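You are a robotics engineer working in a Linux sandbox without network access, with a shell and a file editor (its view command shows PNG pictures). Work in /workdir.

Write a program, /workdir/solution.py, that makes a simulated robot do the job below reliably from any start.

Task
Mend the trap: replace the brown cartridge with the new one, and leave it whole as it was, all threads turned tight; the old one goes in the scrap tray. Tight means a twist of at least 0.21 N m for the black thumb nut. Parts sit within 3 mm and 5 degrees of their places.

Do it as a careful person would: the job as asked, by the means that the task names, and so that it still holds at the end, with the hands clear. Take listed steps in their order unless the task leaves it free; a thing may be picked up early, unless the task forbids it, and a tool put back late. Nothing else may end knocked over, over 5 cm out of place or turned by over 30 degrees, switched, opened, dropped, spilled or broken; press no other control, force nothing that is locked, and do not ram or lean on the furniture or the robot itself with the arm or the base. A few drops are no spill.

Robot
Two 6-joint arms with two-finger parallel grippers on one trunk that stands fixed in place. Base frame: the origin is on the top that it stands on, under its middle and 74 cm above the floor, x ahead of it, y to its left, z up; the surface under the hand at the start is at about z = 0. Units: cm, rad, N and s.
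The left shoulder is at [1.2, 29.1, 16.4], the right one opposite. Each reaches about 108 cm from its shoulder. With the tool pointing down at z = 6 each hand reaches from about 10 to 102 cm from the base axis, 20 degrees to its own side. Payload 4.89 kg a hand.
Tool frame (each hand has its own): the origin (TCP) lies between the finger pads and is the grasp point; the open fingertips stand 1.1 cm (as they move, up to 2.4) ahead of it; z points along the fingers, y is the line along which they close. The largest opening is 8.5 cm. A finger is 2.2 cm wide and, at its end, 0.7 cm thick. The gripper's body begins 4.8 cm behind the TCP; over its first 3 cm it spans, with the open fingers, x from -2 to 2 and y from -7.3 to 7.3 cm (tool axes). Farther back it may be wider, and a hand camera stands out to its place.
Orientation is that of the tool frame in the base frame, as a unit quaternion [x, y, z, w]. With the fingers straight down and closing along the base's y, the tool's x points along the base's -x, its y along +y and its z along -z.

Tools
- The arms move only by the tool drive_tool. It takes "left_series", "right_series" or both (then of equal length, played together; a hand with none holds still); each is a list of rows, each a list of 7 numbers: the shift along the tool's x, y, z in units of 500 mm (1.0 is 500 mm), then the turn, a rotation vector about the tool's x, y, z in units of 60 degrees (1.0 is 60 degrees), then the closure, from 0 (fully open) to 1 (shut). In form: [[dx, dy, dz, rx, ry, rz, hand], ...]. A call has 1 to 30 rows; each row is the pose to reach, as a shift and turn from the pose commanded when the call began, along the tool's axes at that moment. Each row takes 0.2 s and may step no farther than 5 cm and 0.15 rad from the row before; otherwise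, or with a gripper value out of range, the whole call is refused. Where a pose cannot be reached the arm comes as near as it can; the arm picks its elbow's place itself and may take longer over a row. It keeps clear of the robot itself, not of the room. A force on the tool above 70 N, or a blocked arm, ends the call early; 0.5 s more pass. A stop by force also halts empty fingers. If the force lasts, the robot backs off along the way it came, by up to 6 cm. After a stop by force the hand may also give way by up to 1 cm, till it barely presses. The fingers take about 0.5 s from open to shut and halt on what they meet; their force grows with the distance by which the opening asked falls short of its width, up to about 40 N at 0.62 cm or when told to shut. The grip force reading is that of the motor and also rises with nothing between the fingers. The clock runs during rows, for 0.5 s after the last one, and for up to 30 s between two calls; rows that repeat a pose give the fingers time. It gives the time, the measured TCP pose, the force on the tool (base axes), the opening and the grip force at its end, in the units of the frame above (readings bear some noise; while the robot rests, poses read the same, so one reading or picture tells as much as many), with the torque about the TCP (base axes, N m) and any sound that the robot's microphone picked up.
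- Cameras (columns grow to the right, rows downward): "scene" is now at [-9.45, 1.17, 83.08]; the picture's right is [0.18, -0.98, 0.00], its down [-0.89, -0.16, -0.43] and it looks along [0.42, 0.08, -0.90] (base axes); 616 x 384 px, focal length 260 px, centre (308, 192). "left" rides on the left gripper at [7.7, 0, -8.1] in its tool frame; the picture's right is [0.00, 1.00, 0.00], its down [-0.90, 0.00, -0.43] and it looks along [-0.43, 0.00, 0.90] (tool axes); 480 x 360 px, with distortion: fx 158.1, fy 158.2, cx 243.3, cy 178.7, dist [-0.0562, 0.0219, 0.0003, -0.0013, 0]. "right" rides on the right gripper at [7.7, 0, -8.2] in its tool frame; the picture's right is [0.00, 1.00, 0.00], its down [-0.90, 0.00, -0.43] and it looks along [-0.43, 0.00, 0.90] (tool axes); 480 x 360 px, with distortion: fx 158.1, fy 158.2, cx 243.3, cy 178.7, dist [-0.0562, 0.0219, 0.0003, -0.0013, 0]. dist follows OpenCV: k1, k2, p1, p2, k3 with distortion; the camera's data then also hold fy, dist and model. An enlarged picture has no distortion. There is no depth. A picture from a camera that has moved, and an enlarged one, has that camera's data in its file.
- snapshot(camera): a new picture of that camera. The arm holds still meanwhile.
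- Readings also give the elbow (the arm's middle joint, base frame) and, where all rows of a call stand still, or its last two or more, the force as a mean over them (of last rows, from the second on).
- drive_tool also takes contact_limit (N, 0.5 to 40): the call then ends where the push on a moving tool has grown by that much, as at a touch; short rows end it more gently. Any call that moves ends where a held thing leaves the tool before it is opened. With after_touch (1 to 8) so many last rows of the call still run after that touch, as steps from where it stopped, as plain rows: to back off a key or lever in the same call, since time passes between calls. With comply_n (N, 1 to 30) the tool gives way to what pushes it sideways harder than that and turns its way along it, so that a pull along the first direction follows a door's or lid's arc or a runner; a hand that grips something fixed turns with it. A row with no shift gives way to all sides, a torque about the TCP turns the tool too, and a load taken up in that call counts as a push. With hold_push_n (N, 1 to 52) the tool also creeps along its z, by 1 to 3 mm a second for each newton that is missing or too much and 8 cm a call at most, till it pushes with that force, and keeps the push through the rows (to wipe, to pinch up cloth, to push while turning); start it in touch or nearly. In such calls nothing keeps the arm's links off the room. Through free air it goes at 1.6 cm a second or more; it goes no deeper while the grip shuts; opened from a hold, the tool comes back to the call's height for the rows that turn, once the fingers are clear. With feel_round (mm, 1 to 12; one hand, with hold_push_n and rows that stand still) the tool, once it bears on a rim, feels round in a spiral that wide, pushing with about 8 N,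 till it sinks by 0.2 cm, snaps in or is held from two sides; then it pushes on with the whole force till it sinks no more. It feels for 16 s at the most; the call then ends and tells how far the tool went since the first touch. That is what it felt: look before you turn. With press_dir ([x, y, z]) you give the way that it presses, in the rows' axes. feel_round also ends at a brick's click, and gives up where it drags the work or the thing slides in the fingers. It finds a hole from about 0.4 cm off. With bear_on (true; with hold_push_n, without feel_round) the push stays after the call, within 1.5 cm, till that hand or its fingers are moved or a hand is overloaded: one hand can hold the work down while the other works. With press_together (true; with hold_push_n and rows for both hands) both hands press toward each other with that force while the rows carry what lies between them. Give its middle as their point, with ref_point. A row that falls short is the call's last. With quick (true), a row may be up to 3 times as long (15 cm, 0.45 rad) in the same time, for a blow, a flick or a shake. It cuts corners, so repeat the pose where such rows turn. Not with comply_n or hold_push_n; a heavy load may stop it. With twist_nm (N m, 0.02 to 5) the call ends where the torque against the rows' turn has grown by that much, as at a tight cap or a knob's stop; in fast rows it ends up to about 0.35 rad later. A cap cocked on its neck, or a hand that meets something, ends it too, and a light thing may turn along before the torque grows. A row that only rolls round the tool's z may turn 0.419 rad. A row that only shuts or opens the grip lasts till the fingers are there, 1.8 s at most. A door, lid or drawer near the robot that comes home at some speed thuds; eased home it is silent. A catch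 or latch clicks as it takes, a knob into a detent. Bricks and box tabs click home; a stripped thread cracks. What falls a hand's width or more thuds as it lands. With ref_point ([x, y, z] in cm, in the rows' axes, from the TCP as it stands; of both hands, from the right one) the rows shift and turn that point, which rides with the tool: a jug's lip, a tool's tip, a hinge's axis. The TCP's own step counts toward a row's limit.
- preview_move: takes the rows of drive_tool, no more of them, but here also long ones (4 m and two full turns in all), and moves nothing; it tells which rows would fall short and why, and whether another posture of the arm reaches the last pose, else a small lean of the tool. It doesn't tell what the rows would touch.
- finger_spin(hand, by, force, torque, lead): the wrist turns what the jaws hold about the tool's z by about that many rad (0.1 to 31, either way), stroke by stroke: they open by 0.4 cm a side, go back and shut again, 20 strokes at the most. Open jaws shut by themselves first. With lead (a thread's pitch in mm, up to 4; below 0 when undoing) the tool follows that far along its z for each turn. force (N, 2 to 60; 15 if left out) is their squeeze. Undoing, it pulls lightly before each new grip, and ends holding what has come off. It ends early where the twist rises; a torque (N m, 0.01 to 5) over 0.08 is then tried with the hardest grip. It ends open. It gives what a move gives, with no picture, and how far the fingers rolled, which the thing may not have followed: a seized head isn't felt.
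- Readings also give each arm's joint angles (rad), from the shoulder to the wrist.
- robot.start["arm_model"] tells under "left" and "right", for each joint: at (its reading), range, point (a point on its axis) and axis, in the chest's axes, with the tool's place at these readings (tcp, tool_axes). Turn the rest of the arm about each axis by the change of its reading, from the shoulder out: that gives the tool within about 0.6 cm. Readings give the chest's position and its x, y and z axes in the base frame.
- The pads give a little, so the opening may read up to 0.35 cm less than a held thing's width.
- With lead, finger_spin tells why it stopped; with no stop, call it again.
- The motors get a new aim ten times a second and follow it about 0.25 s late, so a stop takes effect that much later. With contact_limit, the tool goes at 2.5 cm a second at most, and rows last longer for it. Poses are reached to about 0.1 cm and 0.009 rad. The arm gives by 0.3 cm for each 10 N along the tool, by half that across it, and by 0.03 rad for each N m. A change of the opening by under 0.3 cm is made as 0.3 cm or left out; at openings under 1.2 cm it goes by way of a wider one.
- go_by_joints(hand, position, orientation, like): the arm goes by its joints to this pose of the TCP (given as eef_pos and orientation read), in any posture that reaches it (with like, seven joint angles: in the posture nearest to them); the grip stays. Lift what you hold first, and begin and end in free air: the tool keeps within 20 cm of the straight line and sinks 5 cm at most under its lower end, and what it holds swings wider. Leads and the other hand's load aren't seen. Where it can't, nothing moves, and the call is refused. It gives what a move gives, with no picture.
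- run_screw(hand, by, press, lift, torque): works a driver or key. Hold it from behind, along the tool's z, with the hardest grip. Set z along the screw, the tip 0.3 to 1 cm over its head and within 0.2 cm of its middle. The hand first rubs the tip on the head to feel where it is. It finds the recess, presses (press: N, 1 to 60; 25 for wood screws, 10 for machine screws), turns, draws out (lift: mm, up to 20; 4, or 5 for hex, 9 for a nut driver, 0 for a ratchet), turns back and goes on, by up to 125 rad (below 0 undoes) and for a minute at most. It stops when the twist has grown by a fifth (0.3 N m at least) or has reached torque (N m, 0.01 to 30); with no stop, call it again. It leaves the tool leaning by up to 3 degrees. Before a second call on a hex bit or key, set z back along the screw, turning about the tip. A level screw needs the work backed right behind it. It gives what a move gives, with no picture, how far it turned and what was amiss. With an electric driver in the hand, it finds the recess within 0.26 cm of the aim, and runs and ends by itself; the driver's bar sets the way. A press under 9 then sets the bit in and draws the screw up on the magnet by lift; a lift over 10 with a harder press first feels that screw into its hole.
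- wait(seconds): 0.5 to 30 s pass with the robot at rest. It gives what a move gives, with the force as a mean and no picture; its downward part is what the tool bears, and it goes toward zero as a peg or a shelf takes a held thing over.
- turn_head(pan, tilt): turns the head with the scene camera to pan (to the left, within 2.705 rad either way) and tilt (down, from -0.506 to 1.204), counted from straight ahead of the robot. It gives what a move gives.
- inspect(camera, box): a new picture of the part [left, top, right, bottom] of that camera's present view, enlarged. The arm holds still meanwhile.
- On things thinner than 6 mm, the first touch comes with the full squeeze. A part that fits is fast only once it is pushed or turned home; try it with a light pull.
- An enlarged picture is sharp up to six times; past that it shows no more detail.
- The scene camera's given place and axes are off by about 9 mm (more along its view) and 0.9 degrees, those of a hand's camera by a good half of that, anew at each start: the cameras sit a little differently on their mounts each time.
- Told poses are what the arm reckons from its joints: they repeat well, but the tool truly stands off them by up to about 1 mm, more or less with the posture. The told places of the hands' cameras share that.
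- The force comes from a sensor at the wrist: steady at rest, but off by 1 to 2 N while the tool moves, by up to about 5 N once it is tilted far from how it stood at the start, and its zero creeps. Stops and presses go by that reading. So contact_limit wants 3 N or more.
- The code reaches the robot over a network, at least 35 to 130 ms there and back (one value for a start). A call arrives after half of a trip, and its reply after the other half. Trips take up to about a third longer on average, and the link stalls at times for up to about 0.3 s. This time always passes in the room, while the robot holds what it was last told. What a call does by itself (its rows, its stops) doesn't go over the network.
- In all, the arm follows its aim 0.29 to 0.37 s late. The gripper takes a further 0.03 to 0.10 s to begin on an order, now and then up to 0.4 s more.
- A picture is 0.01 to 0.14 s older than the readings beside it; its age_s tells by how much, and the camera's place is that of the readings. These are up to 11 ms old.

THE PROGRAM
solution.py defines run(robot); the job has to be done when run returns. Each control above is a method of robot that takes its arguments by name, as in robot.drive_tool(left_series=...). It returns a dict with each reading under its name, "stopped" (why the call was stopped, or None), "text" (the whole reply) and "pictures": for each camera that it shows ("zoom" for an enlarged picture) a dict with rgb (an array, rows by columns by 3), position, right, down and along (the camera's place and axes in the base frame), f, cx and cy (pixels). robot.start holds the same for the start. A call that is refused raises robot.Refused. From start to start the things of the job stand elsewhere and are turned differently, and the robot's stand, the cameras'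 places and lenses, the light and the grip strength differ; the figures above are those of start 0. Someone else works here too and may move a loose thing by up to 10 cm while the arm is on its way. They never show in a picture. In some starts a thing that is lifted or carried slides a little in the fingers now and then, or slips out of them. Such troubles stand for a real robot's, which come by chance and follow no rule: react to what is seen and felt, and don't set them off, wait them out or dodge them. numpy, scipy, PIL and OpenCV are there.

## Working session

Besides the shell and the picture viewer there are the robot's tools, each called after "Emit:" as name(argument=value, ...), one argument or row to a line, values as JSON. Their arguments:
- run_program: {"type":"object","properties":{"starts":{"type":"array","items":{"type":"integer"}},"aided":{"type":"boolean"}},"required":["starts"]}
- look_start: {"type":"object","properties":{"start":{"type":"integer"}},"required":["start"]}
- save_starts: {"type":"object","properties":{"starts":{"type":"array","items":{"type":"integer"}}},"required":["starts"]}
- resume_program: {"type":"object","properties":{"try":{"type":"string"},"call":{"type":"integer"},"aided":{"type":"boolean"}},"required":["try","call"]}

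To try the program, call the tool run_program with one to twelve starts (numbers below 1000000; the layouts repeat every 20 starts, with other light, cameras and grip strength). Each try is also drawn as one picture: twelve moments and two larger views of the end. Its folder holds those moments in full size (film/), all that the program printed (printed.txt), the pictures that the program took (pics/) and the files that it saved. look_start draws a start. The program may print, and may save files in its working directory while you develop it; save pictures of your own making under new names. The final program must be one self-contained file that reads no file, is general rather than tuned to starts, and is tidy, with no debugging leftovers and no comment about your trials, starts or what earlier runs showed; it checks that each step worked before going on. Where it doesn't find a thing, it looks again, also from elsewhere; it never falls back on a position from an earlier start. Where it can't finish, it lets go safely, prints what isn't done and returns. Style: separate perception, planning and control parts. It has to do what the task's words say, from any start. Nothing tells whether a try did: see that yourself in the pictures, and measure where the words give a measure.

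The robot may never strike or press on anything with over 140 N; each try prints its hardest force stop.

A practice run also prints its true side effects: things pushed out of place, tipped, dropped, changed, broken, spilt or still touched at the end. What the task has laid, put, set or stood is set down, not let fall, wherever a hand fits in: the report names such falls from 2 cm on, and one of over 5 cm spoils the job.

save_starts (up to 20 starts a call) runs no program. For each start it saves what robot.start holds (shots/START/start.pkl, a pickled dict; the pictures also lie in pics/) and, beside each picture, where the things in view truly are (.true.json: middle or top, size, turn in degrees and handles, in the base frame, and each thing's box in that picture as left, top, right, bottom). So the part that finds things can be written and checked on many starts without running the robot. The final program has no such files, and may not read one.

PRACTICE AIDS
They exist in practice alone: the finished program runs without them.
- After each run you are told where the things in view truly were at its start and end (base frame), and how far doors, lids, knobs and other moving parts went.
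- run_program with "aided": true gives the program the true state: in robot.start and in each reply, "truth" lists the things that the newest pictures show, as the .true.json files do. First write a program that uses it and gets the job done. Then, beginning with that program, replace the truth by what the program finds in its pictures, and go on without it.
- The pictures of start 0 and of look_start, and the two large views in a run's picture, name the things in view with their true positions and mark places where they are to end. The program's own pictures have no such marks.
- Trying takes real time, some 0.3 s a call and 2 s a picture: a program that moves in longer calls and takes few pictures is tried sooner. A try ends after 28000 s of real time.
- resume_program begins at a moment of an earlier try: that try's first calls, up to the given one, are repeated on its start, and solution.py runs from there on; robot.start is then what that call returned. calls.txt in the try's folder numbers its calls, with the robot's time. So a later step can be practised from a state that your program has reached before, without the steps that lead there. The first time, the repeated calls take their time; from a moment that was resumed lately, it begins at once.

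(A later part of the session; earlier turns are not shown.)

View /workdir/runs/033_start86/film.png

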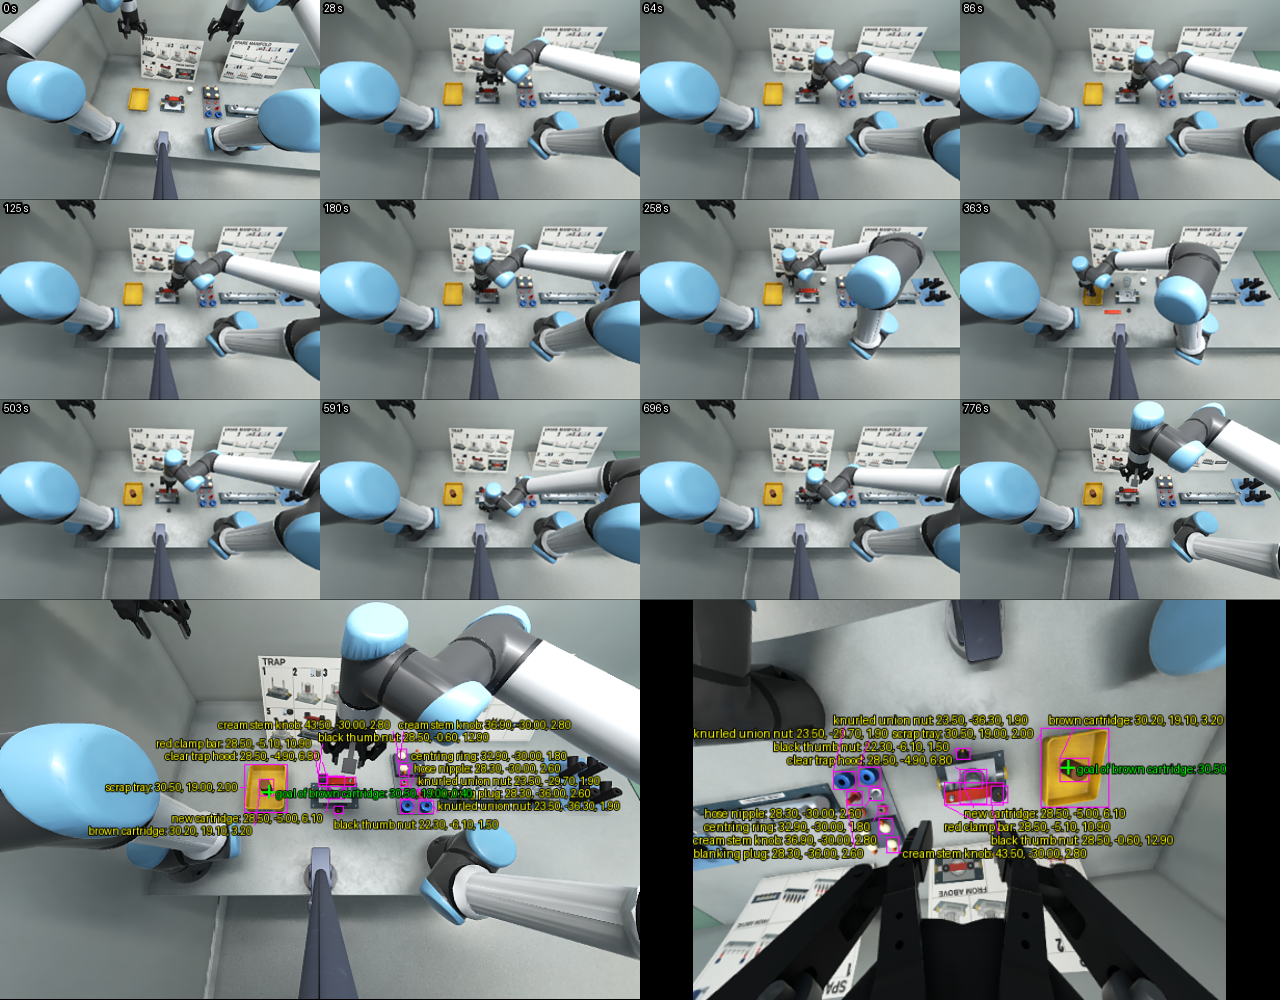

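```bash
cd /workdir && cat src/f_job.py
```

```text
# ======================================================================================
# The job
# ======================================================================================

LEFT_REST, RIGHT_ASIDE = np.array([50.0, 36.0, 44.0]), np.array([46.0, -30.0, 38.0])
WORKPLACE, WORK_REACH = np.array([28.0, 0.0, 0.0]), 42.0     # the bench in front of the robot
HIGH, LOOKOUT, OVERVIEW = 34.0, 26.0, 21.0                   # heights of the grasp point
LIKELY, PLAIN = 0.40, 0.65      # the merit at which a sighting counts, and at which it is beyond doubt
TIGHT, FIRM = 0.21, 0.6         # the twist that a nut has to bear, and the one that it is given
SLACK, PUSH = 1.75, 0.06        # the turn that frees a nut from the tilted bar, and a step in tightening
ATTEMPTS = 8


@dataclass(eq=False)
class Part:
    """A part and where it is: on the trap, lying about, in the hand, or lost if none of these."""
    kind: Kind
    side: int = 0               # which stud a nut belongs on
    foot: float = None          # the height of its foot while it is on the trap
    solid: Solid = None         # its pose while it lies about
    held: Solid = None          # its pose about the grasp point, at yaw 0, while it is in the hand
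    lean: float = 0.0           # the hand's lean at which it has that pose
    place: np.ndarray = None    # where it was last known to be
    yaw: float = None           # the hand's yaw when it last held the part
    threaded: bool = False
    lead: float = 0.0           # the turn by which a nut that came out too slack goes ahead of the other

    @property
    def fitted(self):
        return self.foot is not None

    @property
    def parked(self):
        return self.solid is not None and self.solid.upright and self.solid.foot < 0.1

    def forget(self, place):
        self.foot = self.solid = self.held = self.yaw = None
        self.place, self.lean, self.threaded = place, 0.0, False


class Job:
    def __init__(self, robot):
        self.robot = robot
        self.hand, self.left = Hand(robot, "right"), Hand(robot, "left")
        self.eyes = Eyes(robot, self.hand)
        self.nuts = [Part(NUT, side, NUT.seat) for side in (-1, 1)]
        self.bar, self.hood, self.old = (Part(kind, 0, kind.seat) for kind in (BAR, HOOD, OLD))
        self.new = Part(NEW)
        self.parts = [*self.nuts, self.bar, self.hood, self.old, self.new]
        self.trap = self.tray = self.bench = None
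        self.failed_grips = []
        self.easy_yaw = 0.0     # the yaw in the middle of the wrist's range over the trap

    def steps(self):
        first, second = self.nuts
        return [("find the trap", self.survey),
                ("take off the first nut", lambda: self.lay_aside(first)),
                ("take off the second nut", lambda: self.lay_aside(second)),
                ("take off the clamp bar", lambda: self.lay_aside(self.bar)),
                ("take off the hood", lambda: self.lay_aside(self.hood)),
                ("put the brown cartridge in the scrap tray", self.scrap),
                ("fit the new cartridge", lambda: self.fit(self.new)),
                ("fit the hood", lambda: self.fit(self.hood)),
                ("fit the clamp bar", lambda: self.fit(self.bar)),
                ("put on the second nut", lambda: self.start_nut(second)),
                ("put on the first nut", lambda: self.start_nut(first)),
                ("turn both nuts tight", self.fasten),
                ("check the trap and the scrap tray", self.check)]

    # ---- What stands where ------------------------------------------------------------

    @property
    def carried(self):
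        return next((part for part in self.parts if part.held is not None), None)

    def seat(self, part):
        return self.trap.stud(part.side)

    def solids(self, without=None):
        parts = [part.kind.standing(self.seat(part), part.foot, self.trap.yaw) if part.fitted else part.solid
                 for part in self.parts if part is not without]
        return self.trap.base() + self.trap.posts() + [solid for solid in parts if solid is not None]

    def room(self, without=None):
        return self.bench.including(self.solids(without), self.tray)

    def supports(self):
        """The level tops, besides the bench, on which a fallen part may have come to rest."""
        tray = self.tray
        floor = [box(*TRAY_HALF, 0.0, TRAY_FLOOR, tray.centre, heading(tray.axes[:, 0]))] if tray else []
        return floor + self.trap.base()

    def survey(self):
        hand = self.hand
        self.left.move(at(self.left.aim, max(self.left.aim[2], HIGH)), 0.0)
        self.left.move(LEFT_REST, 0.0)
        hand.move(at(hand.aim, max(hand.aim[2], HIGH)), 0.0)
        for pan, tilt in ((0.0, 1.15), (0.5, 1.0), (-0.5, 1.0)):
            if apart(hand.aim, RIGHT_ASIDE) > 10:
                hand.move(RIGHT_ASIDE, 0.0)
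            self.eyes.turn_head(pan, tilt)
            centre = spin(pan) @ WORKPLACE
            scene = self.eyes.from_head(centre, 0.66 * WORK_REACH)
            rough = [calibrate([scene], trap, np.full(6, 1e-5), [0.8, 0.8, 0.1])[1:]
                     for trap in spot_traps(scene, centre, WORK_REACH)]
            rough = [trap for trap, share in sorted(rough, key=lambda entry: -entry[1]) if share > 0.8]
            if any(self.measure_trap(trap) for trap in rough[:2]):
                break
        else:
            raise Setback("the trap is not in sight")
        for part in self.parts:
            part.place = self.seat(part)
        self.eyes.scene_mount = calibrate([scene], self.trap, SCENE_MOUNT_ERROR, [1e-4] * 3)[0]
        self.tray = find_tray(scene, centre, WORK_REACH) or self.tray
        self.sight(self.new, scene, self.trap.place, WORK_REACH)
        if not self.search(self.new):
            raise Setback("the new cartridge is not to be found")
        known = self.solids() + ([self.tray] if self.tray else [])
        self.bench = Room.from_bare(*bare_bench(scene, centre, WORK_REACH, known)).including([TRUNK])

    def measure_trap(self, rough):
        """Look at the trap from all round, and fit its pose and the hand camera's mount."""
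        hand, eyes = self.hand, self.eyes
        hand.jaws(FULL_OPENING)
        hand.move(at(hand.aim, max(hand.aim[2], HIGH)), hand.yaw)
        hand.move(at(rough.place, HIGH), rough.yaw - np.pi / 2)
        hand.move(at(rough.place, 26.0))
        eyes.hand_mount = np.zeros(6)
        views = [eyes.from_hand(at(rough.place, 7.0), 13.0)]
        _, trap, share = calibrate(views, rough, np.full(6, 1e-5), [1.5, 1.5, 0.05])
        if share < 0.6:
            return False
        for quarter, along, across in ((-2, 0, 0), (-1, -4, -3), (-1, 4, -3), (0, 0, 0), (1, 0, 0)):
            hand.move(None, trap.yaw + quarter * np.pi / 2)
            hand.move(at(trap.place + spin(trap.yaw) @ (along, across, 0), 19.0))
            views.append(eyes.from_hand(at(trap.place, 9.0), 8.5))
        mount, trap, share = calibrate(views, trap, HAND_MOUNT_ERROR, [0.7, 0.7, 0.03])
        if share < 0.75:
            return False
        eyes.hand_mount, self.trap, self.easy_yaw = mount, trap, np.mean(hand.roll_range())
        return True

    def sighting(self, part, view, place, reach):
        """The best (merit, pose) of a part within reach of a place in a view."""
        places = resting_places(self.bench, self.supports(), place, reach)
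        poses = part.kind.rest_poses()[:None if self.bench else 1]      # at first all things stand
        return find_part(view, part.kind, places, poses, self.solids(part))

    def sight(self, part, view, place, reach):
        """Note where a part is if a view shows it within reach of a place. Returns whether it does."""
        merit, solid = self.sighting(part, view, place, 1.5)
        if merit < PLAIN and reach > 1.5:
            merit, solid = fittest([(merit, solid), self.sighting(part, view, place, reach)])
        if merit > LIKELY:
            part.solid, part.place = solid, solid.centre
        return merit > LIKELY

    def refresh(self, view):
        """Note in passing whether any part that lies about has been moved."""
        for part in self.parts:
            known = part.solid
            if known is not None and view.takes_in(known, self.solids(part)):
                if self.sight(part, view, known.centre, 12.0) and apart(part.place, known.centre) < 0.8:
                    part.solid = known

    def views_round(self, place):
        """Views of a place from two sides, of the whole bench, and then of the bench bit by bit."""
        corners = [self.trap.place + (x, y, 0) for x in (8, -10) for y in (-14, 14)]
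        for number, spot in enumerate([place, place] + corners + corners):
            yaw = self.easy_yaw + np.pi / 2 * (-1) ** (number + (number > 5))
            if number == 2:
                self.travel(RIGHT_ASIDE, 0.0, RIGHT_ASIDE[2])
                yield self.eyes.from_head(WORKPLACE, 0.66 * WORK_REACH), WORKPLACE, WORK_REACH
            for stand in (spot, (spot + self.trap.place) / 2):
                if self.can_go(at(stand, LOOKOUT), yaw):
                    self.travel(stand, yaw, LOOKOUT)
                    yield self.eyes.from_hand(at(spot, 2.0), 17.0), spot, 19.0
                    break

    def search(self, part):
        return any(self.sight(part, *look) for look in self.views_round(part.place))

    def feel_for(self, part):
        """Feel whether a part is at its place on the trap, seated or not."""
        kind = part.kind
        if any(other.fitted and other.side == part.side and other.kind.seat >= kind.seat for other in self.parts):
            return False
        self.travel(self.seat(part), self.trap_yaw(), TRAP_TOP + kind.height + TIP + 1.0)
        foot = self.height_at(self.seat(part), kind.seat + kind.height) - kind.height
        part.foot = foot if foot > kind.seat - 0.3 else None
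        return part.fitted

    def locate(self, part):
        """Find a part whose place is not known, by sight or by touch, whichever is likelier first."""
        if part.fitted or part.solid is not None:
            return
        ways = [self.search, self.feel_for]
        if apart(part.place, self.seat(part)) < 1.5:
            ways.reverse()
        if not any(way(part) for way in ways):
            raise Setback(f"the {part.kind.name} is not to be found")

    # ---- Moving about -----------------------------------------------------------------

    def rise(self, z):
        if self.hand.aim[2] < z - 0.05:
            self.hand.move(at(self.hand.aim, z), step=2.5)

    def straighten(self, z):
        """Go up and stand the hand upright; where it cannot stand so, over the trap."""
        hand = self.hand
        self.rise(z)
        if hand.lean:
            if self.trap and not hand.reaches([(hand.aim, hand.yaw, 0.0)]):
                hand.move(at(self.trap.place, hand.aim[2]))
            hand.move(lean=0.0)

    def travel(self, position, yaw, z=None):
        """Go to above a position, high enough for the hand and its load to pass over the trap.
        A wide turn is made at the end of the way that is farther from the trap."""
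        hand, load = self.hand, self.carried
        z = z or TRAP_TOP + 0.5 + (load.kind.slide - load.held.foot if load else TIP + 1.5)
        self.straighten(z)
        there = at(position, hand.aim[2])
        if abs(yaw - hand.yaw) > 0.8:
            early = float(np.clip(yaw, *hand.roll_range()))
            if (load and apart(there, self.trap.place) < apart(hand.aim, self.trap.place)
                    and hand.reaches([(hand.aim, early, 0.0), (there, yaw, 0.0)])):
                hand.move(None, early)
            else:
                hand.move(there, hand.yaw + np.clip(yaw - hand.yaw, -0.8, 0.8))
                hand.move(None, yaw)
        if apart(hand.aim, there) + abs(yaw - hand.yaw) > 1e-3:
            hand.move(there, yaw)
        if hand.aim[2] > z + 0.05:
            hand.move(at(position, z))

    def can_go(self, position, yaw, margin=0.5, slanted=()):
        """Whether the arm gets over a position and down to it, with a margin to all sides, and on
        to some leant poses and up from them."""
        hand = self.hand
        top = max(hand.aim[2], OVERVIEW, position[2])
        stops = [at(position, z) for z in np.linspace(top, position[2], 5)]
        stops += [at(position, z) + margin * spin(angle)[:, 0]
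                  for z in ((top + position[2]) / 2, position[2]) for angle in np.radians([0, 90, 180, 270])]
        poses = [(at(hand.aim, top), hand.yaw, 0.0)] + [(stop, yaw, 0.0) for stop in stops]
        for point, _, lean in slanted:
            poses += [(point, yaw, lean / 2)] + [(at(point, z), yaw, lean) for z in np.linspace(point[2], top, 4)]
        return hand.reaches(poses)

    def choose(self, part, options):
        """The best of these grips of a part that is in reach, if there is any."""
        ranked = ranked_grips(self.room(part), options, self.failed_grips, self.hand.yaw, part.yaw)
        return next((grip for margin in (0.5, 0.0) for grip in ranked[:12]
                     if self.can_go(grip.position, grip.yaw, margin)), None)

    def trap_yaw(self):
        """The yaw at which the fingers close across the line of the studs."""
        return float(min(aligned_yaws(self.trap.yaw), key=lambda yaw: abs(yaw - self.easy_yaw)))

    def height_at(self, place, expected):
        """Feel with the shut fingertips how high the top is at a place."""
        hand = self.hand
        self.rise(expected + TIP + 3.0)
        hand.jaws(0)
        hand.move(at(place, hand.aim[2]))
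        hand.lower(expected + TIP - 0.6, limit=5)
        height = hand.position[2] - TIP
        self.rise(hand.aim[2] + 1.5)
        return height

    # ---- Picking up and setting down --------------------------------------------------

    def take(self, part):
        self.locate(part)
        if not part.fitted:
            self.fetch(part)
        elif part.kind is NUT:
            self.unscrew(part)
        else:
            self.lift_off(part)

    def pick(self, part, solid, position):
        """Come down on a part from just above it, and grip it."""
        hand = self.hand
        hand.move(at(position, hand.aim[2]))
        hand.settle()
        part.forget(position)
        if hand.lower(position[2], limit=5, slow=0):
            hand.move(hand.aim + 0.2 * UP)
        if hand.aim[2] > position[2] + 0.8 or not hand.grip(2 * solid.extent(hand.aim_axes[:, 1])):
            raise Setback(f"the fingers did not get hold of the {part.kind.name}")
        part.held, part.lean = solid.moved(-position).placed(0.0, -hand.yaw), hand.lean

    def lift_off(self, part):
        hand, kind = self.hand, part.kind
        self.travel(self.trap.place, self.trap_yaw())
        hand.jaws(FULL_OPENING)
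        solid = kind.standing(self.trap.place, part.foot, self.trap.yaw)
        self.pick(part, solid, grasp_point(kind, solid))
        if hand.glide(hand.aim + 3.0 * UP, step=0.5, contact_limit=20):
< truncated lines 304-395 >
...place + 1.8 * hand.aim_axes[:, 1], 0.0, hand.yaw)
        part.place = part.solid.centre

    def set_down(self, position, yaw):
        """Leave the carried part on the bench; if it is not upright, a quarter turn nearer to that."""
        part = self.carried
        tip = to_be_tipped(part.held) and not part.lean
        self.release(position, yaw)
        if not part.solid.upright and part.kind is BAR:
            self.knock_flat(part)
        elif tip:
            self.grip_aslant(part)
            self.release(*self.parking_spot(part))
        self.withdraw(OVERVIEW if self.hand.lean else part.solid.top + TIP + 2)

    def free_spot(self, part, room, booked):
        """The best pose in reach for setting a part down, if there is any."""
        held = part.held or part.kind.standing((0, 0), -part.kind.hang)
        spots = islice(parking_spots(room, booked, part.kind, held, part.lean, self.trap.place), 120)
        return next((spot for spot in spots
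                     if self.can_go(*spot, 1.5, slanted_poses(held, part.lean, *spot))), None)

    def parking_spot(self, part):
        """Where to set a part down, if possible leaving room for those that are yet to come off."""
        room = self.room(part).including([self.tray] if self.tray else [])
        booked = [drum(4.5, 0.0, 1.0, self.new.place)] if self.new.solid is not None else []
        for other in (self.hood, self.bar):
            spot = other is not part and other.fitted and self.old.fitted and self.free_spot(other, room, booked)
            booked += [finger_room(other.kind, *spot)] if spot else []
        spot = self.free_spot(part, room, booked) or self.free_spot(part, room, [])
        if spot is None:
            raise Setback(f"there is no room for the {part.kind.name}")
        return spot

    def lay_aside(self, part):
        """Bring a part from wherever it is to stand on a free spot of the bench."""
        self.locate(part)
        if part.fitted:
            self.travel(self.seat(part), self.trap_yaw(), OVERVIEW)
            self.refresh(self.eyes.from_hand(self.trap.place, 22.0))
            spot = self.parking_spot(part)
            self.take(part)
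            self.set_down(*spot)
        elif not part.parked:
            self.take_upright(part)
            self.set_down(*self.parking_spot(part))

    def take_upright(self, part):
        """Get a part into the hand by its middle and the right way up."""
        self.locate(part)
        if part.fitted:
            self.lay_aside(part)
        for _ in range(6):
            self.fetch(part)
            if part.held.upright and apart(part.held.centre, (0, 0)) < 0.5:
                return
            self.set_down(*self.parking_spot(part))
        raise Setback(f"the {part.kind.name} does not stand up")

    def tray_spot(self):
        held, yaws = self.old.held, aligned_yaws(heading(self.tray.axes[:, 0]), np.pi / 2)
        for x, y in ((0, 0), (0, -1), (1, -1), (-1, -1), (1, 0), (-1, 0), (0, 1), (1, 1), (-1, 1)):
            position = at(self.tray.to_base(np.array([4.0 * x, 2.0 * y, 0])), TRAY_FLOOR - held.foot)
            grip = self.choose(self.old, [Grip(position, float(yaw), opening_for(held)) for yaw in yaws])
            if grip:
                return position, grip.yaw
        raise Setback("the scrap tray is out of reach")

    def sight_tray(self, view, place, reach):
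        tray = find_tray(view, place, reach + TRAY_HALF[0])
        self.tray = tray or self.tray
        return tray is not None

    def scrap(self):
        if not self.tray and not any(self.sight_tray(*look) for look in self.views_round(self.trap.place)):
            raise Setback("the scrap tray is not to be found")
        self.take(self.old)
        for _ in range(3):
            position, yaw = self.tray_spot()
            self.travel(position, yaw)
            place = self.tray.centre
            self.sight_tray(self.eyes.from_hand(place, 18.0), place, 14.0)
            if apart(self.tray.centre, place) < 1.0:
                break
        self.release(position, yaw)
        self.withdraw(self.old.solid.top + TIP + 2)

    # ---- Fitting parts ----------------------------------------------------------------

    def captive(self):
        """Whether the held part is stopped to both sides, as in its seat."""
        sideways = 0.35 * self.hand.aim_axes[:, 1]
        return self.hand.pull(sideways) + self.hand.pull(-sideways) > 5.0

    def insert(self, part, yaw, foot):
        """Take a part and lower it into its seat, feeling for the seat if it stops short."""
        hand, kind, place = self.hand, part.kind, self.seat(part)
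        self.take_upright(part)
        self.travel(place, yaw)
        hand.settle()
        if not hand.lower(foot + kind.hang - 0.4, limit=5, slow=3.5):
            raise Setback(f"the {kind.name} met nothing")
        if hand.position[2] > foot + kind.hang + 0.15:
            hand.feel_in()
            hand.glide(hand.aim + 0.25 * UP)
            if apart(hand.position, place) > 0.7 or not self.captive():
                raise Setback(f"the {kind.name} did not go into its seat")

    def fit(self, part):
        kind = part.kind
        self.insert(part, self.trap_yaw(), kind.seat)
        self.hand.jaws(kind.opening)
        part.foot, part.place, part.held = kind.seat, self.trap.place, None
        top = kind.seat + kind.height
        if abs(self.height_at(self.trap.place, top) - top) > 0.3:
            part.forget(self.trap.place)
            raise Setback(f"the {kind.name} does not sit right")

    # ---- The nuts ---------------------------------------------------------------------

    def grip_nut(self, nut, by):
        """Grip a nut on its stud, with the wrist set so that it can turn it by so much. Where that
        allows, the fingers go where they last were on it, so that the grip itself does not twist it."""
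        hand, position = self.hand, at(self.seat(nut), nut.foot + NUT.hang)
        there = apart(hand.aim, position) < 0.5 and hand.aim[2] < position[2] + 1.0
        low, high = hand.roll_range()
        if there and hand.held_width and low - 0.1 < hand.yaw + by < high + 0.1:
            return
        hand.jaws(NUT.opening)
        if not there:
            self.travel(position, np.clip(hand.yaw, self.easy_yaw - 2.2, self.easy_yaw + 2.2))
            low, high = hand.roll_range()
        yaw = stroke_start(hand.yaw, low - min(by, 0), high - max(by, 0), nut.yaw)
        if abs(yaw - hand.yaw) > 0.005:
            hand.move(None, yaw)
        blocked = not there and hand.lower(position[2], limit=5, slow=0)
        if not blocked and np.abs(hand.position - position).max() > 0.1:
            hand.resync(hand.yaw)
            hand.move(position)
        if blocked or not hand.grip(NUT.width + 0.05):
            nut.forget(position)
            raise Setback("the fingers did not get hold of the nut")

    def turn_nut(self, nut, by, **manner):
        """Turn a nut (anticlockwise, which undoes it, if above 0). Returns why it stopped, if it did."""
        self.grip_nut(nut, by)
        start = self.hand.yaw
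        stopped = self.hand.roll(start + by, THREAD_PITCH, **manner)
        risen = (self.hand.yaw - start) * THREAD_PITCH / (2 * np.pi)
        nut.foot, nut.yaw = float(np.clip(nut.foot + risen, NUT.seat, THREAD_START)), self.hand.yaw
        return stopped

    def on_thread(self):
        return self.hand.pull(0.3 * UP) > 4.0

    def unscrew(self, nut):
        hand = self.hand
        for _ in range(12):
            self.turn_nut(nut, 2 * STROKE)
            if nut.foot > THREAD_START - 1.5 * THREAD_PITCH and not self.on_thread():
                if not hand.glide(hand.aim + 1.5 * UP, step=0.25, contact_limit=8):
                    nut.forget(hand.aim)
                    nut.held = NUT.standing((0, 0), -NUT.hang)
                    return
        raise Setback("the nut does not come off")

    def start_nut(self, nut):
        """Set a nut on its stud and turn it until it has caught the thread."""
        hand = self.hand
        if nut.threaded:
            return
        self.insert(nut, self.easy_yaw + 2.0, THREAD_START)
        hand.glide(hand.aim - 0.12 * UP)
        hand.roll(hand.roll_range()[0], THREAD_PITCH, twist_nm=0.2)
        nut.held = None
        for _ in range(3):
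            nut.foot = THREAD_START - 0.05
            self.grip_nut(nut, -2 * STROKE)
            hand.glide(hand.aim - 0.1 * UP)
            if self.turn_nut(nut, -2 * STROKE, twist_nm=0.2):
                raise Setback("the nut sits askew on its thread")
            nut.threaded = self.on_thread()
            if nut.threaded:
                return
        raise Setback("the nut does not catch the thread")

    def run_down(self, nut):
        """Spin a nut down to a little above the bar."""
        while nut.foot > NUT.seat + 2.5 * THREAD_PITCH:
            if self.turn_nut(nut, -2 * STROKE, twist_nm=0.16):
                self.turn_nut(nut, SHORT_STROKE, step=0.1)
                return

    def snug(self, nut):
        """Turn a nut slowly until it begins to bear."""
        if not any(self.turn_nut(nut, -SHORT_STROKE, step=0.085, twist_nm=0.12) for _ in range(20)):
            nut.threaded = False
            raise Setback("the nut does not come to bear")
        nut.foot = NUT.seat

    def back_off(self, nut):
        """Undo a nut by two strokes. Returns whether it runs free; a jammed one slips in the fingers."""
        self.turn_nut(nut, 2 * STROKE)
        jammed = self.turn_nut(nut, 2 * STROKE, twist_nm=0.2)
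        if jammed:
            nut.foot = NUT.seat
        return not jammed

    def level(self):
        """Bring both nuts to just above the level bar. The bar rocks on the hood, so each nut's
        seat is felt while the other nut stands two strokes above its own."""
        first, second = self.nuts
        for nut in 2 * self.nuts:       # a jammed nut comes free once the other one is loose
            if nut.foot < NUT.seat + THREAD_PITCH:
                self.back_off(nut)
        for nut in self.nuts:
            self.run_down(nut)
        for nut, other in ((second, first), (first, second)):
            self.snug(nut)
            if not self.back_off(nut):
                self.turn_nut(other, 2 * STROKE)
                raise Setback("a nut has jammed")
        self.snug(second)
        self.turn_nut(second, SLACK - second.lead, step=0.1)
        for by in (-2 * STROKE, SLACK - first.lead - 2 * STROKE):
            self.turn_nut(first, by, twist_nm=0.16)

    def strain(self, nut, push, twist, count=11):
        """Turn a nut by small pushes until it resists with a twist. Returns whether it comes to that.
        The usual count takes in a whole flat of the nut, since the fingers slip early on a corner."""
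        for _ in range(count):
            self.turn_nut(nut, push, step=0.6 * abs(push), rest=0)
            if -np.sign(push) * self.hand.twist > twist:
                return True
        return False

    def draw_up(self, twist):
        """Turn the nuts by turns, a little at a time, until each of them bears a twist."""
        loose = self.nuts
        for _ in range(20):
            loose = [nut for nut in loose if not self.strain(nut, -PUSH, twist, 3)]
            if not loose:
                return
        raise Setback("the nuts do not get tight")

    def fasten(self):
        """Turn both nuts tight so that they share the load, and try whether each of them holds."""
        for nut in self.nuts:
            self.start_nut(nut)
        self.level()
        for nut in self.nuts:
            self.hand.jaws(NUT.opening)
            if abs(self.height_at(self.seat(nut), TRAP_TOP) - TRAP_TOP) > 0.3:
                nut.forget(self.seat(nut))
                raise Setback("a nut is not down on the bar")
        for twist in (0.7 * TIGHT, 1.4 * TIGHT, 1.8 * TIGHT):
            self.draw_up(twist)
        for nut in self.nuts:
            self.strain(nut, -PUSH, FIRM)
        for nut in self.nuts[::-1]:
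            holds = self.strain(nut, PUSH, 1.3 * TIGHT)
            self.strain(nut, -PUSH, FIRM)
            if not holds:
                nut.lead = min(nut.lead + 0.4, SLACK)
                raise Setback("a nut comes undone too easily")

    # ---- Ending -----------------------------------------------------------------------

    def check(self):
        """Look whether the trap is whole and the brown cartridge still lies in the tray."""
        old = self.old
        self.withdraw()
        self.travel(self.trap.place, self.trap_yaw() - np.pi / 2, OVERVIEW)
        if trap_support(self.eyes.from_hand(at(self.trap.place, 9.0), 8.5), self.trap, (4, 5, 6), 4) < 0.7:
            raise Setback("the trap does not look whole")
        for look in self.views_round(old.place):
            self.sight_tray(*look)
            if self.sight(old, *look):
                break
        else:
            raise Setback("the brown cartridge is not to be seen")
        if not self.tray.spans(old.place):
            self.scrap()

    def withdraw(self, z=OVERVIEW):
        """Let go of whatever the fingers rest on, go up and stand the hand upright."""
        hand = self.hand
        if hand.closure == 1 and hand.width > 0.5:
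            hand.jaws(hand.width + 1.5)
        self.straighten(z)

    def recover(self):
        """After a setback, get the hand empty and clear."""
        hand, part = self.hand, self.carried
        hand.rest()
        hand.resync(hand.yaw)
        if part and not hand.held_width:
            part.forget(hand.position)
        elif part:
            self.straighten(OVERVIEW)
            self.set_down(*self.parking_spot(part))
        self.withdraw()

    def attempt(self, step):
        """Do a step, trying again after setbacks. Returns the last setback if it never works."""
        trouble = None
        for _ in range(ATTEMPTS):
            try:
                if trouble:
                    self.recover()
                step()
                return None
            except (Setback, self.robot.Refused, *UNREADABLE) as setback:
                trouble = setback
        return trouble

    def put_down_here(self):
        """As a last resort, leave the carried part on whatever is under it."""
        part = self.carried
        if part:
            part.forget(self.hand.aim)
            self.hand.lower(TIP + 0.2)

    def let_go(self):
        """Put down what is still in the hand, and get the hand clear."""
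        if self.carried and self.attempt(self.recover):
            self.attempt(self.put_down_here)
        self.attempt(lambda: self.withdraw(HIGH))


def run(robot):
    job = Job(robot)
    steps = job.steps()
    for number, (_, step) in enumerate(steps):
        trouble = job.attempt(step)
        if trouble:
            print(f"Stopped: {trouble}. Not done: {'; '.join(name for name, _ in steps[number:])}.")
            break
    job.let_go()
```

```bash
cd /workdir && sed -n 296,400p src/f_job.py
```

```text
    def lift_off(self, part):
        hand, kind = self.hand, part.kind
        self.travel(self.trap.place, self.trap_yaw())
        hand.jaws(FULL_OPENING)
        solid = kind.standing(self.trap.place, part.foot, self.trap.yaw)
        self.pick(part, solid, grasp_point(kind, solid))
        if hand.glide(hand.aim + 3.0 * UP, step=0.5, contact_limit=20):
            raise Setback(f"the {kind.name} sticks")

    def approach(self, part):
        """Get the hand just above a part that lies about, looking again on the way in case it has
        been moved. Returns the grip for it, or nothing if it is not to be seen or got at."""
        hand, kind = self.hand, part.kind
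        for _ in range(5):
            place, grip = part.solid.centre, self.choose(part, grips(kind, part.solid))
            if grip is None:
                if self.bring_nearer(part):
                    continue
                return None
            hand.jaws(grip.opening)
            self.travel(grip.position, grip.yaw, OVERVIEW)
            view = self.eyes.from_hand(place, 14.0)
            self.refresh(view)
            seen = self.sight(part, view, place, 12.0)
            if apart(part.place, place) > 1.0:
                continue
            if hand.lower(part.solid.top + 6.0, slow=0):
                self.failed_grips.append(grip)
            elif self.sight(part, self.eyes.from_hand(part.place, max(kind.half) + 3.0), part.place, 1.5):
                exact = min(grips(kind, part.solid), key=grip.distance)
                if exact.distance(grip) < 1.5 and abs(exact.opening - grip.opening) < 0.1:
                    return exact
            elif not seen:
                return None
        return None

    def bring_nearer(self, part):
        """Shift a part that the upright hand cannot get at to a free spot. Returns whether a leant grip does."""
        hand, room = self.hand, self.room(part)
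        self.travel(self.trap.place, self.easy_yaw, OVERVIEW)
        options = leant_grips(room, part.kind, part.solid)
        for grip in ranked_grips(room, options, self.failed_grips, hand.yaw, None):
            way = [hand.aim, *np.linspace(at(grip.position, OVERVIEW), grip.position, 5)]
            if hand.reaches([(way[0], grip.yaw, 0.0)] + [(stop, grip.yaw, grip.lean) for stop in way]):
                hand.jaws(grip.opening)
                hand.move(None, grip.yaw)
                hand.move(lean=grip.lean)
                self.failed_grips.append(grip)
                self.pick(part, part.solid, grip.position)
                self.straighten(OVERVIEW)
                self.set_down(*self.parking_spot(part))
                return True
        return False

    def fetch(self, part):
        grip = self.approach(part)
        if grip is None:
            part.forget(part.place)
            raise Setback(f"the hand cannot get at the {part.kind.name}")
        if grip.yaw != self.hand.yaw:
            self.hand.move(None, grip.yaw)
        self.failed_grips.append(grip)
        self.pick(part, part.solid, grip.position)
        self.failed_grips.clear()

    def release(self, position, yaw):
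        """Lower the carried part until it rests, and let go of it."""
        hand, part = self.hand, self.carried
        self.travel(position, yaw, OVERVIEW if part.lean else None)
        if part.lean:
            hand.move(lean=part.lean)
        hand.lower(position[2] - 1.2)
        if hand.position[2] > position[2] + part.kind.slide:
            self.bench = self.bench.including([part.held.placed(hand.position, yaw)])
            raise Setback(f"something lies where the {part.kind.name} should go")
        hand.jaws(opening_for(part.held))
        solid, yaw = part.held.placed(at(hand.aim, position[2]), hand.yaw), None if part.lean else hand.yaw
        part.forget(solid.centre)
        part.solid, part.yaw = solid, yaw

    def grip_aslant(self, part):
        """Take the cylinder between the open fingers so that a quarter turn of the hand tips it."""
        hand = self.hand
        grip, first, second, held = tipping_grip(part.solid, hand.yaw)
        part.forget(part.place)
        hand.move(at(hand.aim, max(hand.aim[2], grip[2]) + 1.0))
        hand.move(at(grip, hand.aim[2]), lean=first)
        if hand.lower(grip[2], limit=5) or not hand.grip(part.kind.width):
            raise Setback(f"the fingers did not get hold of the {part.kind.name}")
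        part.held, part.lean = held, second
        self.straighten(OVERVIEW)

    def knock_flat(self, part):
        """Push the bar between the open fingers, which stands on its narrow side, over on its face."""
        hand = self.hand
        hand.jaws(6.5)
        hand.move(at(hand.aim, TIP + 1.6), step=0.5)
        hand.glide(hand.aim + 4.0 * hand.aim_axes[:, 1], step=0.3, contact_limit=8)
        part.solid = BAR.standing(part.place + 1.8 * hand.aim_axes[:, 1], 0.0, hand.yaw)
        part.place = part.solid.centre

    def set_down(self, position, yaw):
        """Leave the carried part on the bench; if it is not upright, a quarter turn nearer to that."""
        part = self.carried
```

```bash
cd /workdir && cat src/d_plan.py
```

```text
# ======================================================================================
# Planning
# ======================================================================================

TIP = 2.4            # the fingertips stand at most this far ahead of the grasp point
LEFT_SHOULDER, RIGHT_SHOULDER = np.array([1.2, 29.1, 16.4]), np.array([1.2, -29.1, 16.4])
ELBOW_ROOM = 29.0    # nearer to a shoulder than this, the bench gets ever harder to reach
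TRUNK = drum(3.0, 0.0, 27.0)
TRUNK_FOOT, TRUNK_SHADE = 5.0, 10.0      # radii of its foot, and of the bench that it hides from the head
WRIST_RADIUS = 5.5
YAWS = np.radians(np.arange(-105, 196, 15))
LEANS = np.radians([-33.0, 43.0])    # far enough apart to tip a part; the first brings the camera down


def tool_axes(yaw, lean=0.0):
    """The tool's axes: fingers down, leant about the line along which they close, then turned."""
    return spin(yaw) @ turn_about(1, np.pi + lean)


def hand_blocks(opening):
    """The hand as boxes in the tool frame, each as its (low, high) along x, y and z."""
    blocks = [((-2.0, 2.0), (-7.3, 7.3), (-12.0, -4.8)),
              ((-4.5, 4.5), (-4.5, 4.5), (-18.0, -7.8)),
              ((2.0, 10.0), (-2.5, 2.5), (-12.0, -6.0)),
              ((-6.0, 6.0), (-6.0, 6.0), (-24.0, -18.0))]
    for side in (-1, 1):
        for half, thickness, z in ((1.1, 0.8, (0.5, TIP)), (1.3, 1.6, (-1.3, 0.5)), (2.0, 3.0, (-4.8, -1.3))):
            blocks.append(((-half, half), sorted((side * opening / 2, side * (opening / 2 + thickness))), z))
    return np.array(blocks)


def finger_solids(position, axes, opening):
    """The fingers and their knuckles, which hide part of the hand camera's view."""
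    blocks = hand_blocks(opening)
    return [Solid(np.ptp(block, axis=1) / 2, False, position + axes @ block.mean(axis=1), axes)
            for block in (blocks[0], *blocks[4:])]


def wrist_joints(position, axes):
    """The middles of the right wrist's three housings, which reach out toward the shoulder."""
    outer = position - 24.2 * axes[:, 2]
    across = spin(heading(outer - RIGHT_SHOULDER))[:, 1]
    inward = np.cross(across, axes[:, 2])
    inner = outer + 10.0 * inward / np.linalg.norm(inward)
    return np.array([outer, inner, inner - 12.7 * across])


def skin(blocks):
    """Points about 1 cm apart through the blocks."""
    grids = [np.meshgrid(*(np.linspace(low, high, int(np.ceil(high - low)) + 1) for low, high in block))
             for block in blocks]
    return np.vstack([np.stack(grid, axis=-1).reshape(-1, 3) for grid in grids])


class Room:
    """How high things stand over the bench, on a grid, and how much space that leaves the hand."""
    CELL, LEVEL, TALLEST = 0.5, 1.0, 27.0

    def __init__(self, corner, heights):
        self.corner, self.heights = corner, heights
        self._gaps = {}

    @classmethod
    def from_bare(cls, points, bare):
        """What is not bare bench counts as the higher the farther it reaches from bare bench."""
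        stride = round(cls.CELL / (points[1, 0, 0] - points[0, 0, 0]))
        depth = ndimage.distance_transform_edt(~bare[::stride, ::stride]) * cls.CELL
        return cls(points[0, 0, :2], np.where(depth > 0, np.minimum(3 + 1.5 * depth, cls.TALLEST), 0))

    def including(self, solids, tray=None):
        heights = self.heights.copy()
        for solid in solids:
            heights = np.maximum(heights, self._footprint(solid, -1) * solid.top)
        if tray is not None:
            heights = np.maximum(heights, self._footprint(tray, 2) * TRAY_RIM)
        return Room(self.corner, heights)

    def _footprint(self, solid, line):
        cells = (solid.corners()[:, :2] - self.corner) / self.CELL
        hull = cv2.convexHull(np.int32(np.round(cells[:, ::-1])))
        return cv2.drawContours(np.zeros(self.heights.shape, np.uint8), [hull], 0, 1, line)

    def gap(self, points, level):
        """The level distance from the points to whatever stands higher than the level."""
        if level not in self._gaps:
            taken = np.pad(self.heights > level, 1, constant_values=level < self.TALLEST)
            free = ndimage.distance_transform_edt(~taken) - ndimage.distance_transform_edt(taken)
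            self._gaps[level] = free[1:-1, 1:-1] * self.CELL if taken.any() else self.heights * 0 + 99
        cells = np.clip(np.round((points[..., :2] - self.corner) / self.CELL).astype(int),
                        0, np.array(self.heights.shape) - 1)
        return self._gaps[level][cells[..., 0], cells[..., 1]]

    def clearance(self, positions, yaw, opening, lean=0.0):
        """The least level gap round the hand at these positions, all of one height."""
        positions = np.atleast_2d(positions)
        points = skin(hand_blocks(opening)) @ tool_axes(yaw, lean).T
        levels = np.maximum(np.floor((points[:, 2] + positions[0, 2] - 0.3) / self.LEVEL), 0) * self.LEVEL
        columns, lowest = np.round(points[:, :2]), np.argsort(levels)
        lowest = lowest[np.unique(columns[lowest], axis=0, return_index=True)[1]]
        points, levels = points[lowest], levels[lowest]
        return np.min([self.gap(positions[:, None] + points[levels == level], level).min(axis=1)
                       for level in np.unique(levels)], axis=0)

    def lets_lean(self, position, yaw, lean):
        """Whether the wrist, which comes down as the hand leans, stays clear."""
        undersides = wrist_joints(position, tool_axes(yaw, lean)) - WRIST_RADIUS * UP
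        return all(point[2] > 4 and self.gap(point, np.floor(point[2])) > WRIST_RADIUS for point in undersides)


def aligned_yaws(direction, period=np.pi):
    """The hand's yaws at which its x lies along a level direction."""
    options = direction + period * np.arange(-4, 5)
    return options[(options > YAWS[0] - 0.3) & (options < YAWS[-1] + 0.1)]


def heading(vector):
    return float(np.arctan2(vector[1], vector[0]))


def stroke_start(now, low, high, former):
    """The yaw within a range at which to grip: a whole number of half turns from the former grip
    if there is such a yaw, and otherwise the nearest to the present one."""
    options = [] if former is None else former + np.pi * np.arange(-3, 4)
    return float(min([yaw for yaw in options if low - 0.05 < yaw < high + 0.05],
                     key=lambda yaw: abs(yaw - now), default=np.clip(now, low, high)))


def resting_places(bench, supports, place, reach):
    """Points round a place on which a part may rest: on bare bench, in the trunk's shade, or on a support."""
    points = level_grid(reach, 0.3)
    points = points[np.linalg.norm(points, axis=1) <= reach] + at(place, 0)
    from_trunk = np.linalg.norm(points, axis=1)
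    free = from_trunk > TRUNK_FOOT
    if bench is not None:
        free &= (bench.gap(points, 0.0) > -1.5) | (from_trunk < TRUNK_SHADE)
    for support in supports:
        over = support.spans(points)
        points[over, 2], free = support.top, free | over
    return points[free]


def grasp_point(kind, solid):
    """Where to take a part from above."""
    hang = kind.hang if solid.upright else TIP + max(0.15, solid.centre[2] - solid.foot - 1.2)
    return at(solid.centre, solid.foot + hang)


def opening_for(solid, yaw=0.0, play=PLAY):
    return min(2 * solid.extent(spin(yaw)[:, 1]) + play, FULL_OPENING)


@dataclass
class Grip:
    """A pose of the hand round a part; the higher its rank, the more of a makeshift it is."""
    position: np.ndarray
    yaw: float
    opening: float
    rank: int = 0
    lean: float = 0.0

    def distance(self, other):
        return apart(self.position, other.position) + 4 * abs(self.yaw - other.yaw) + abs(self.rank - other.rank)


def grips(kind, solid):
    """The ways of taking a part: across its middle or else by its ends, the jaws wide or just open."""
    middle, axis = grasp_point(kind, solid), solid.length_axis
    plain = [(middle, yaw) for yaw in (YAWS if axis is None else aligned_yaws(heading(axis)))]
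    if kind is BAR:
        endwise = [(middle + side * STUD_OFFSET * axis, yaw) for _, yaw in plain for side in (-1, 1)]
    else:
        endwise = [] if axis is None else [(middle, yaw) for yaw in aligned_yaws(heading(axis) + np.pi / 2)]
    return [Grip(position, float(yaw), opening_for(solid, yaw, play), rank)
            for rank, (poses, play) in enumerate(product((plain, endwise), (PLAY, LEAST_PLAY)))
            for position, yaw in poses]


def leant_grips(room, kind, solid):
    """The same grips with the hand leant about its pads, as far as there is room for the wrist."""
    options = [replace(grip, position=grip.position - 1.1 * UP - 1.5 * tool_axes(grip.yaw, lean)[:, 2], lean=lean)
               for grip in grips(kind, solid) for lean in (-0.5, 0.5)]
    return [grip for grip in options if room.lets_lean(grip.position, grip.yaw, grip.lean)]


def ranked_grips(room, options, failed, now, former):
    """The grips by merit: room for the hand first, of which there is less near a grip that has failed,
    then their rank, then a short turn from the present yaw. The yaw at which the part was set down is
    preferred, so that it is not turned."""
    def merit(grip):
        gap = min(room.clearance(grip.position, grip.yaw, grip.opening, grip.lean)[0], 3.0)
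        gap -= sum(max(4.0 - grip.distance(other), 0) for other in failed)
        same = former is not None and abs(grip.yaw - former) < 0.13 and gap > 0.5
        return (-grip.rank if gap > 0.3 else -np.inf), gap - 0.15 * abs(grip.yaw - now) + 4 * same
    return sorted(options, key=merit, reverse=True)


def to_be_tipped(held):
    """Whether a part is a cylinder that is not upright, and is held so that a lean of the hand tips it."""
    return held.round and not held.upright and abs(held.axes[1, 2]) < 0.5


def tipping_grip(solid, yaw):
    """How to tip a cylinder a quarter turn toward upright: where and at which lean to grip it, at
    which lean to set it down again, and how it then settles about the grasp point, at yaw 0."""
    first, second = LEANS[::-1] if solid.axes[:, 2] @ spin(yaw)[:, 0] > 0.5 else LEANS
    turn, quarter = (turn_about(1, angle) @ spin(-yaw)
                     for angle in (second - first, np.copysign(np.pi / 2, second)))
    # The fingertips point into the corner between the face that is down and the one that will be.
    ups = np.array([UP, quarter.T @ UP])
    corner = -sum(solid.extent(up) * up for up in ups)
    tips = corner + (0.15 + 1.1 * np.abs([np.sin(first), np.cos(first)])) @ ups
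    along = tool_axes(yaw, first)[:, 2]
    offset = tips - (TIP + max(tips @ along - 1.2, 0)) * along
    settled = Solid(solid.half, True, turn @ (corner - offset) - quarter @ corner, quarter @ solid.axes)
    return solid.centre + offset, first, second, settled


def finger_room(kind, spot, yaw):
    """The piece of bench that a part and the open fingers take up when it is set down."""
    return box(kind.half[0] + 0.5, kind.opening / 2 + 2.0, 0.0, 1.0, spot, yaw)


def slanted_poses(held, lean, spot, yaw):
    """The leant (position, yaw, lean) of the hand at a spot: to set down a part that is gripped
    aslant, or to grip aslant one that is yet to be tipped."""
    if lean:
        return [(spot, yaw, lean)]
    if to_be_tipped(held):
        grip, first, _, _ = tipping_grip(held.placed(spot, yaw), yaw)
        return [(grip, yaw, first)]
    return []


def parking_spots(room, booked, kind, held, lean, near):
    """Poses (position, yaw) for setting a part down on bare bench that is not booked, the best first.
    held is the part's pose about the grasp point of a hand at this lean and at yaw 0."""
    floor, origin = room.including(booked), -held.foot * UP
    spots = level_grid(32.0, 1.0) + at(near, origin[2])
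    spots = spots[floor.gap(spots, 0.0) > kind.half[1] + 1.0]
    cost = np.linalg.norm(spots - near, axis=1) / 12
    for shoulder in (LEFT_SHOULDER, RIGHT_SHOULDER):
        cost += np.maximum(ELBOW_ROOM - np.linalg.norm((spots - shoulder)[:, :2], axis=1), 0) / 4
    yaws = YAWS[1:-1] if slanted_poses(held, lean, origin, 0.0) else YAWS[1::3]
    ranked = []
    for yaw in yaws if len(spots) else ():
        margins = [floor.gap(spots[:, None] + held.placed(origin, yaw).corners(), 0.0).min(axis=1) - 0.5]
        margins += [room.clearance(spots - origin + position, yaw, opening_for(held), slant)
                    for position, _, slant in [(origin, yaw, 0.0), *slanted_poses(held, lean, origin, yaw)]]
        margin = np.min(margins, axis=0)
        ranked += [(price, spot, float(yaw)) for price, spot, room_left
                   in zip(cost - np.minimum(margin, 2.5), spots, margin) if room_left > 0.7]
    chosen = []
    for _, spot, yaw in sorted(ranked, key=lambda entry: entry[0]):
        if (all(apart(spot, other) > 2.5 or abs(yaw - other_yaw) > 0.7 for other, other_yaw in chosen)
                and all(room.lets_lean(*pose) for pose in slanted_poses(held, lean, spot, yaw))):
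            chosen.append((spot, yaw))
            yield spot, yaw
```

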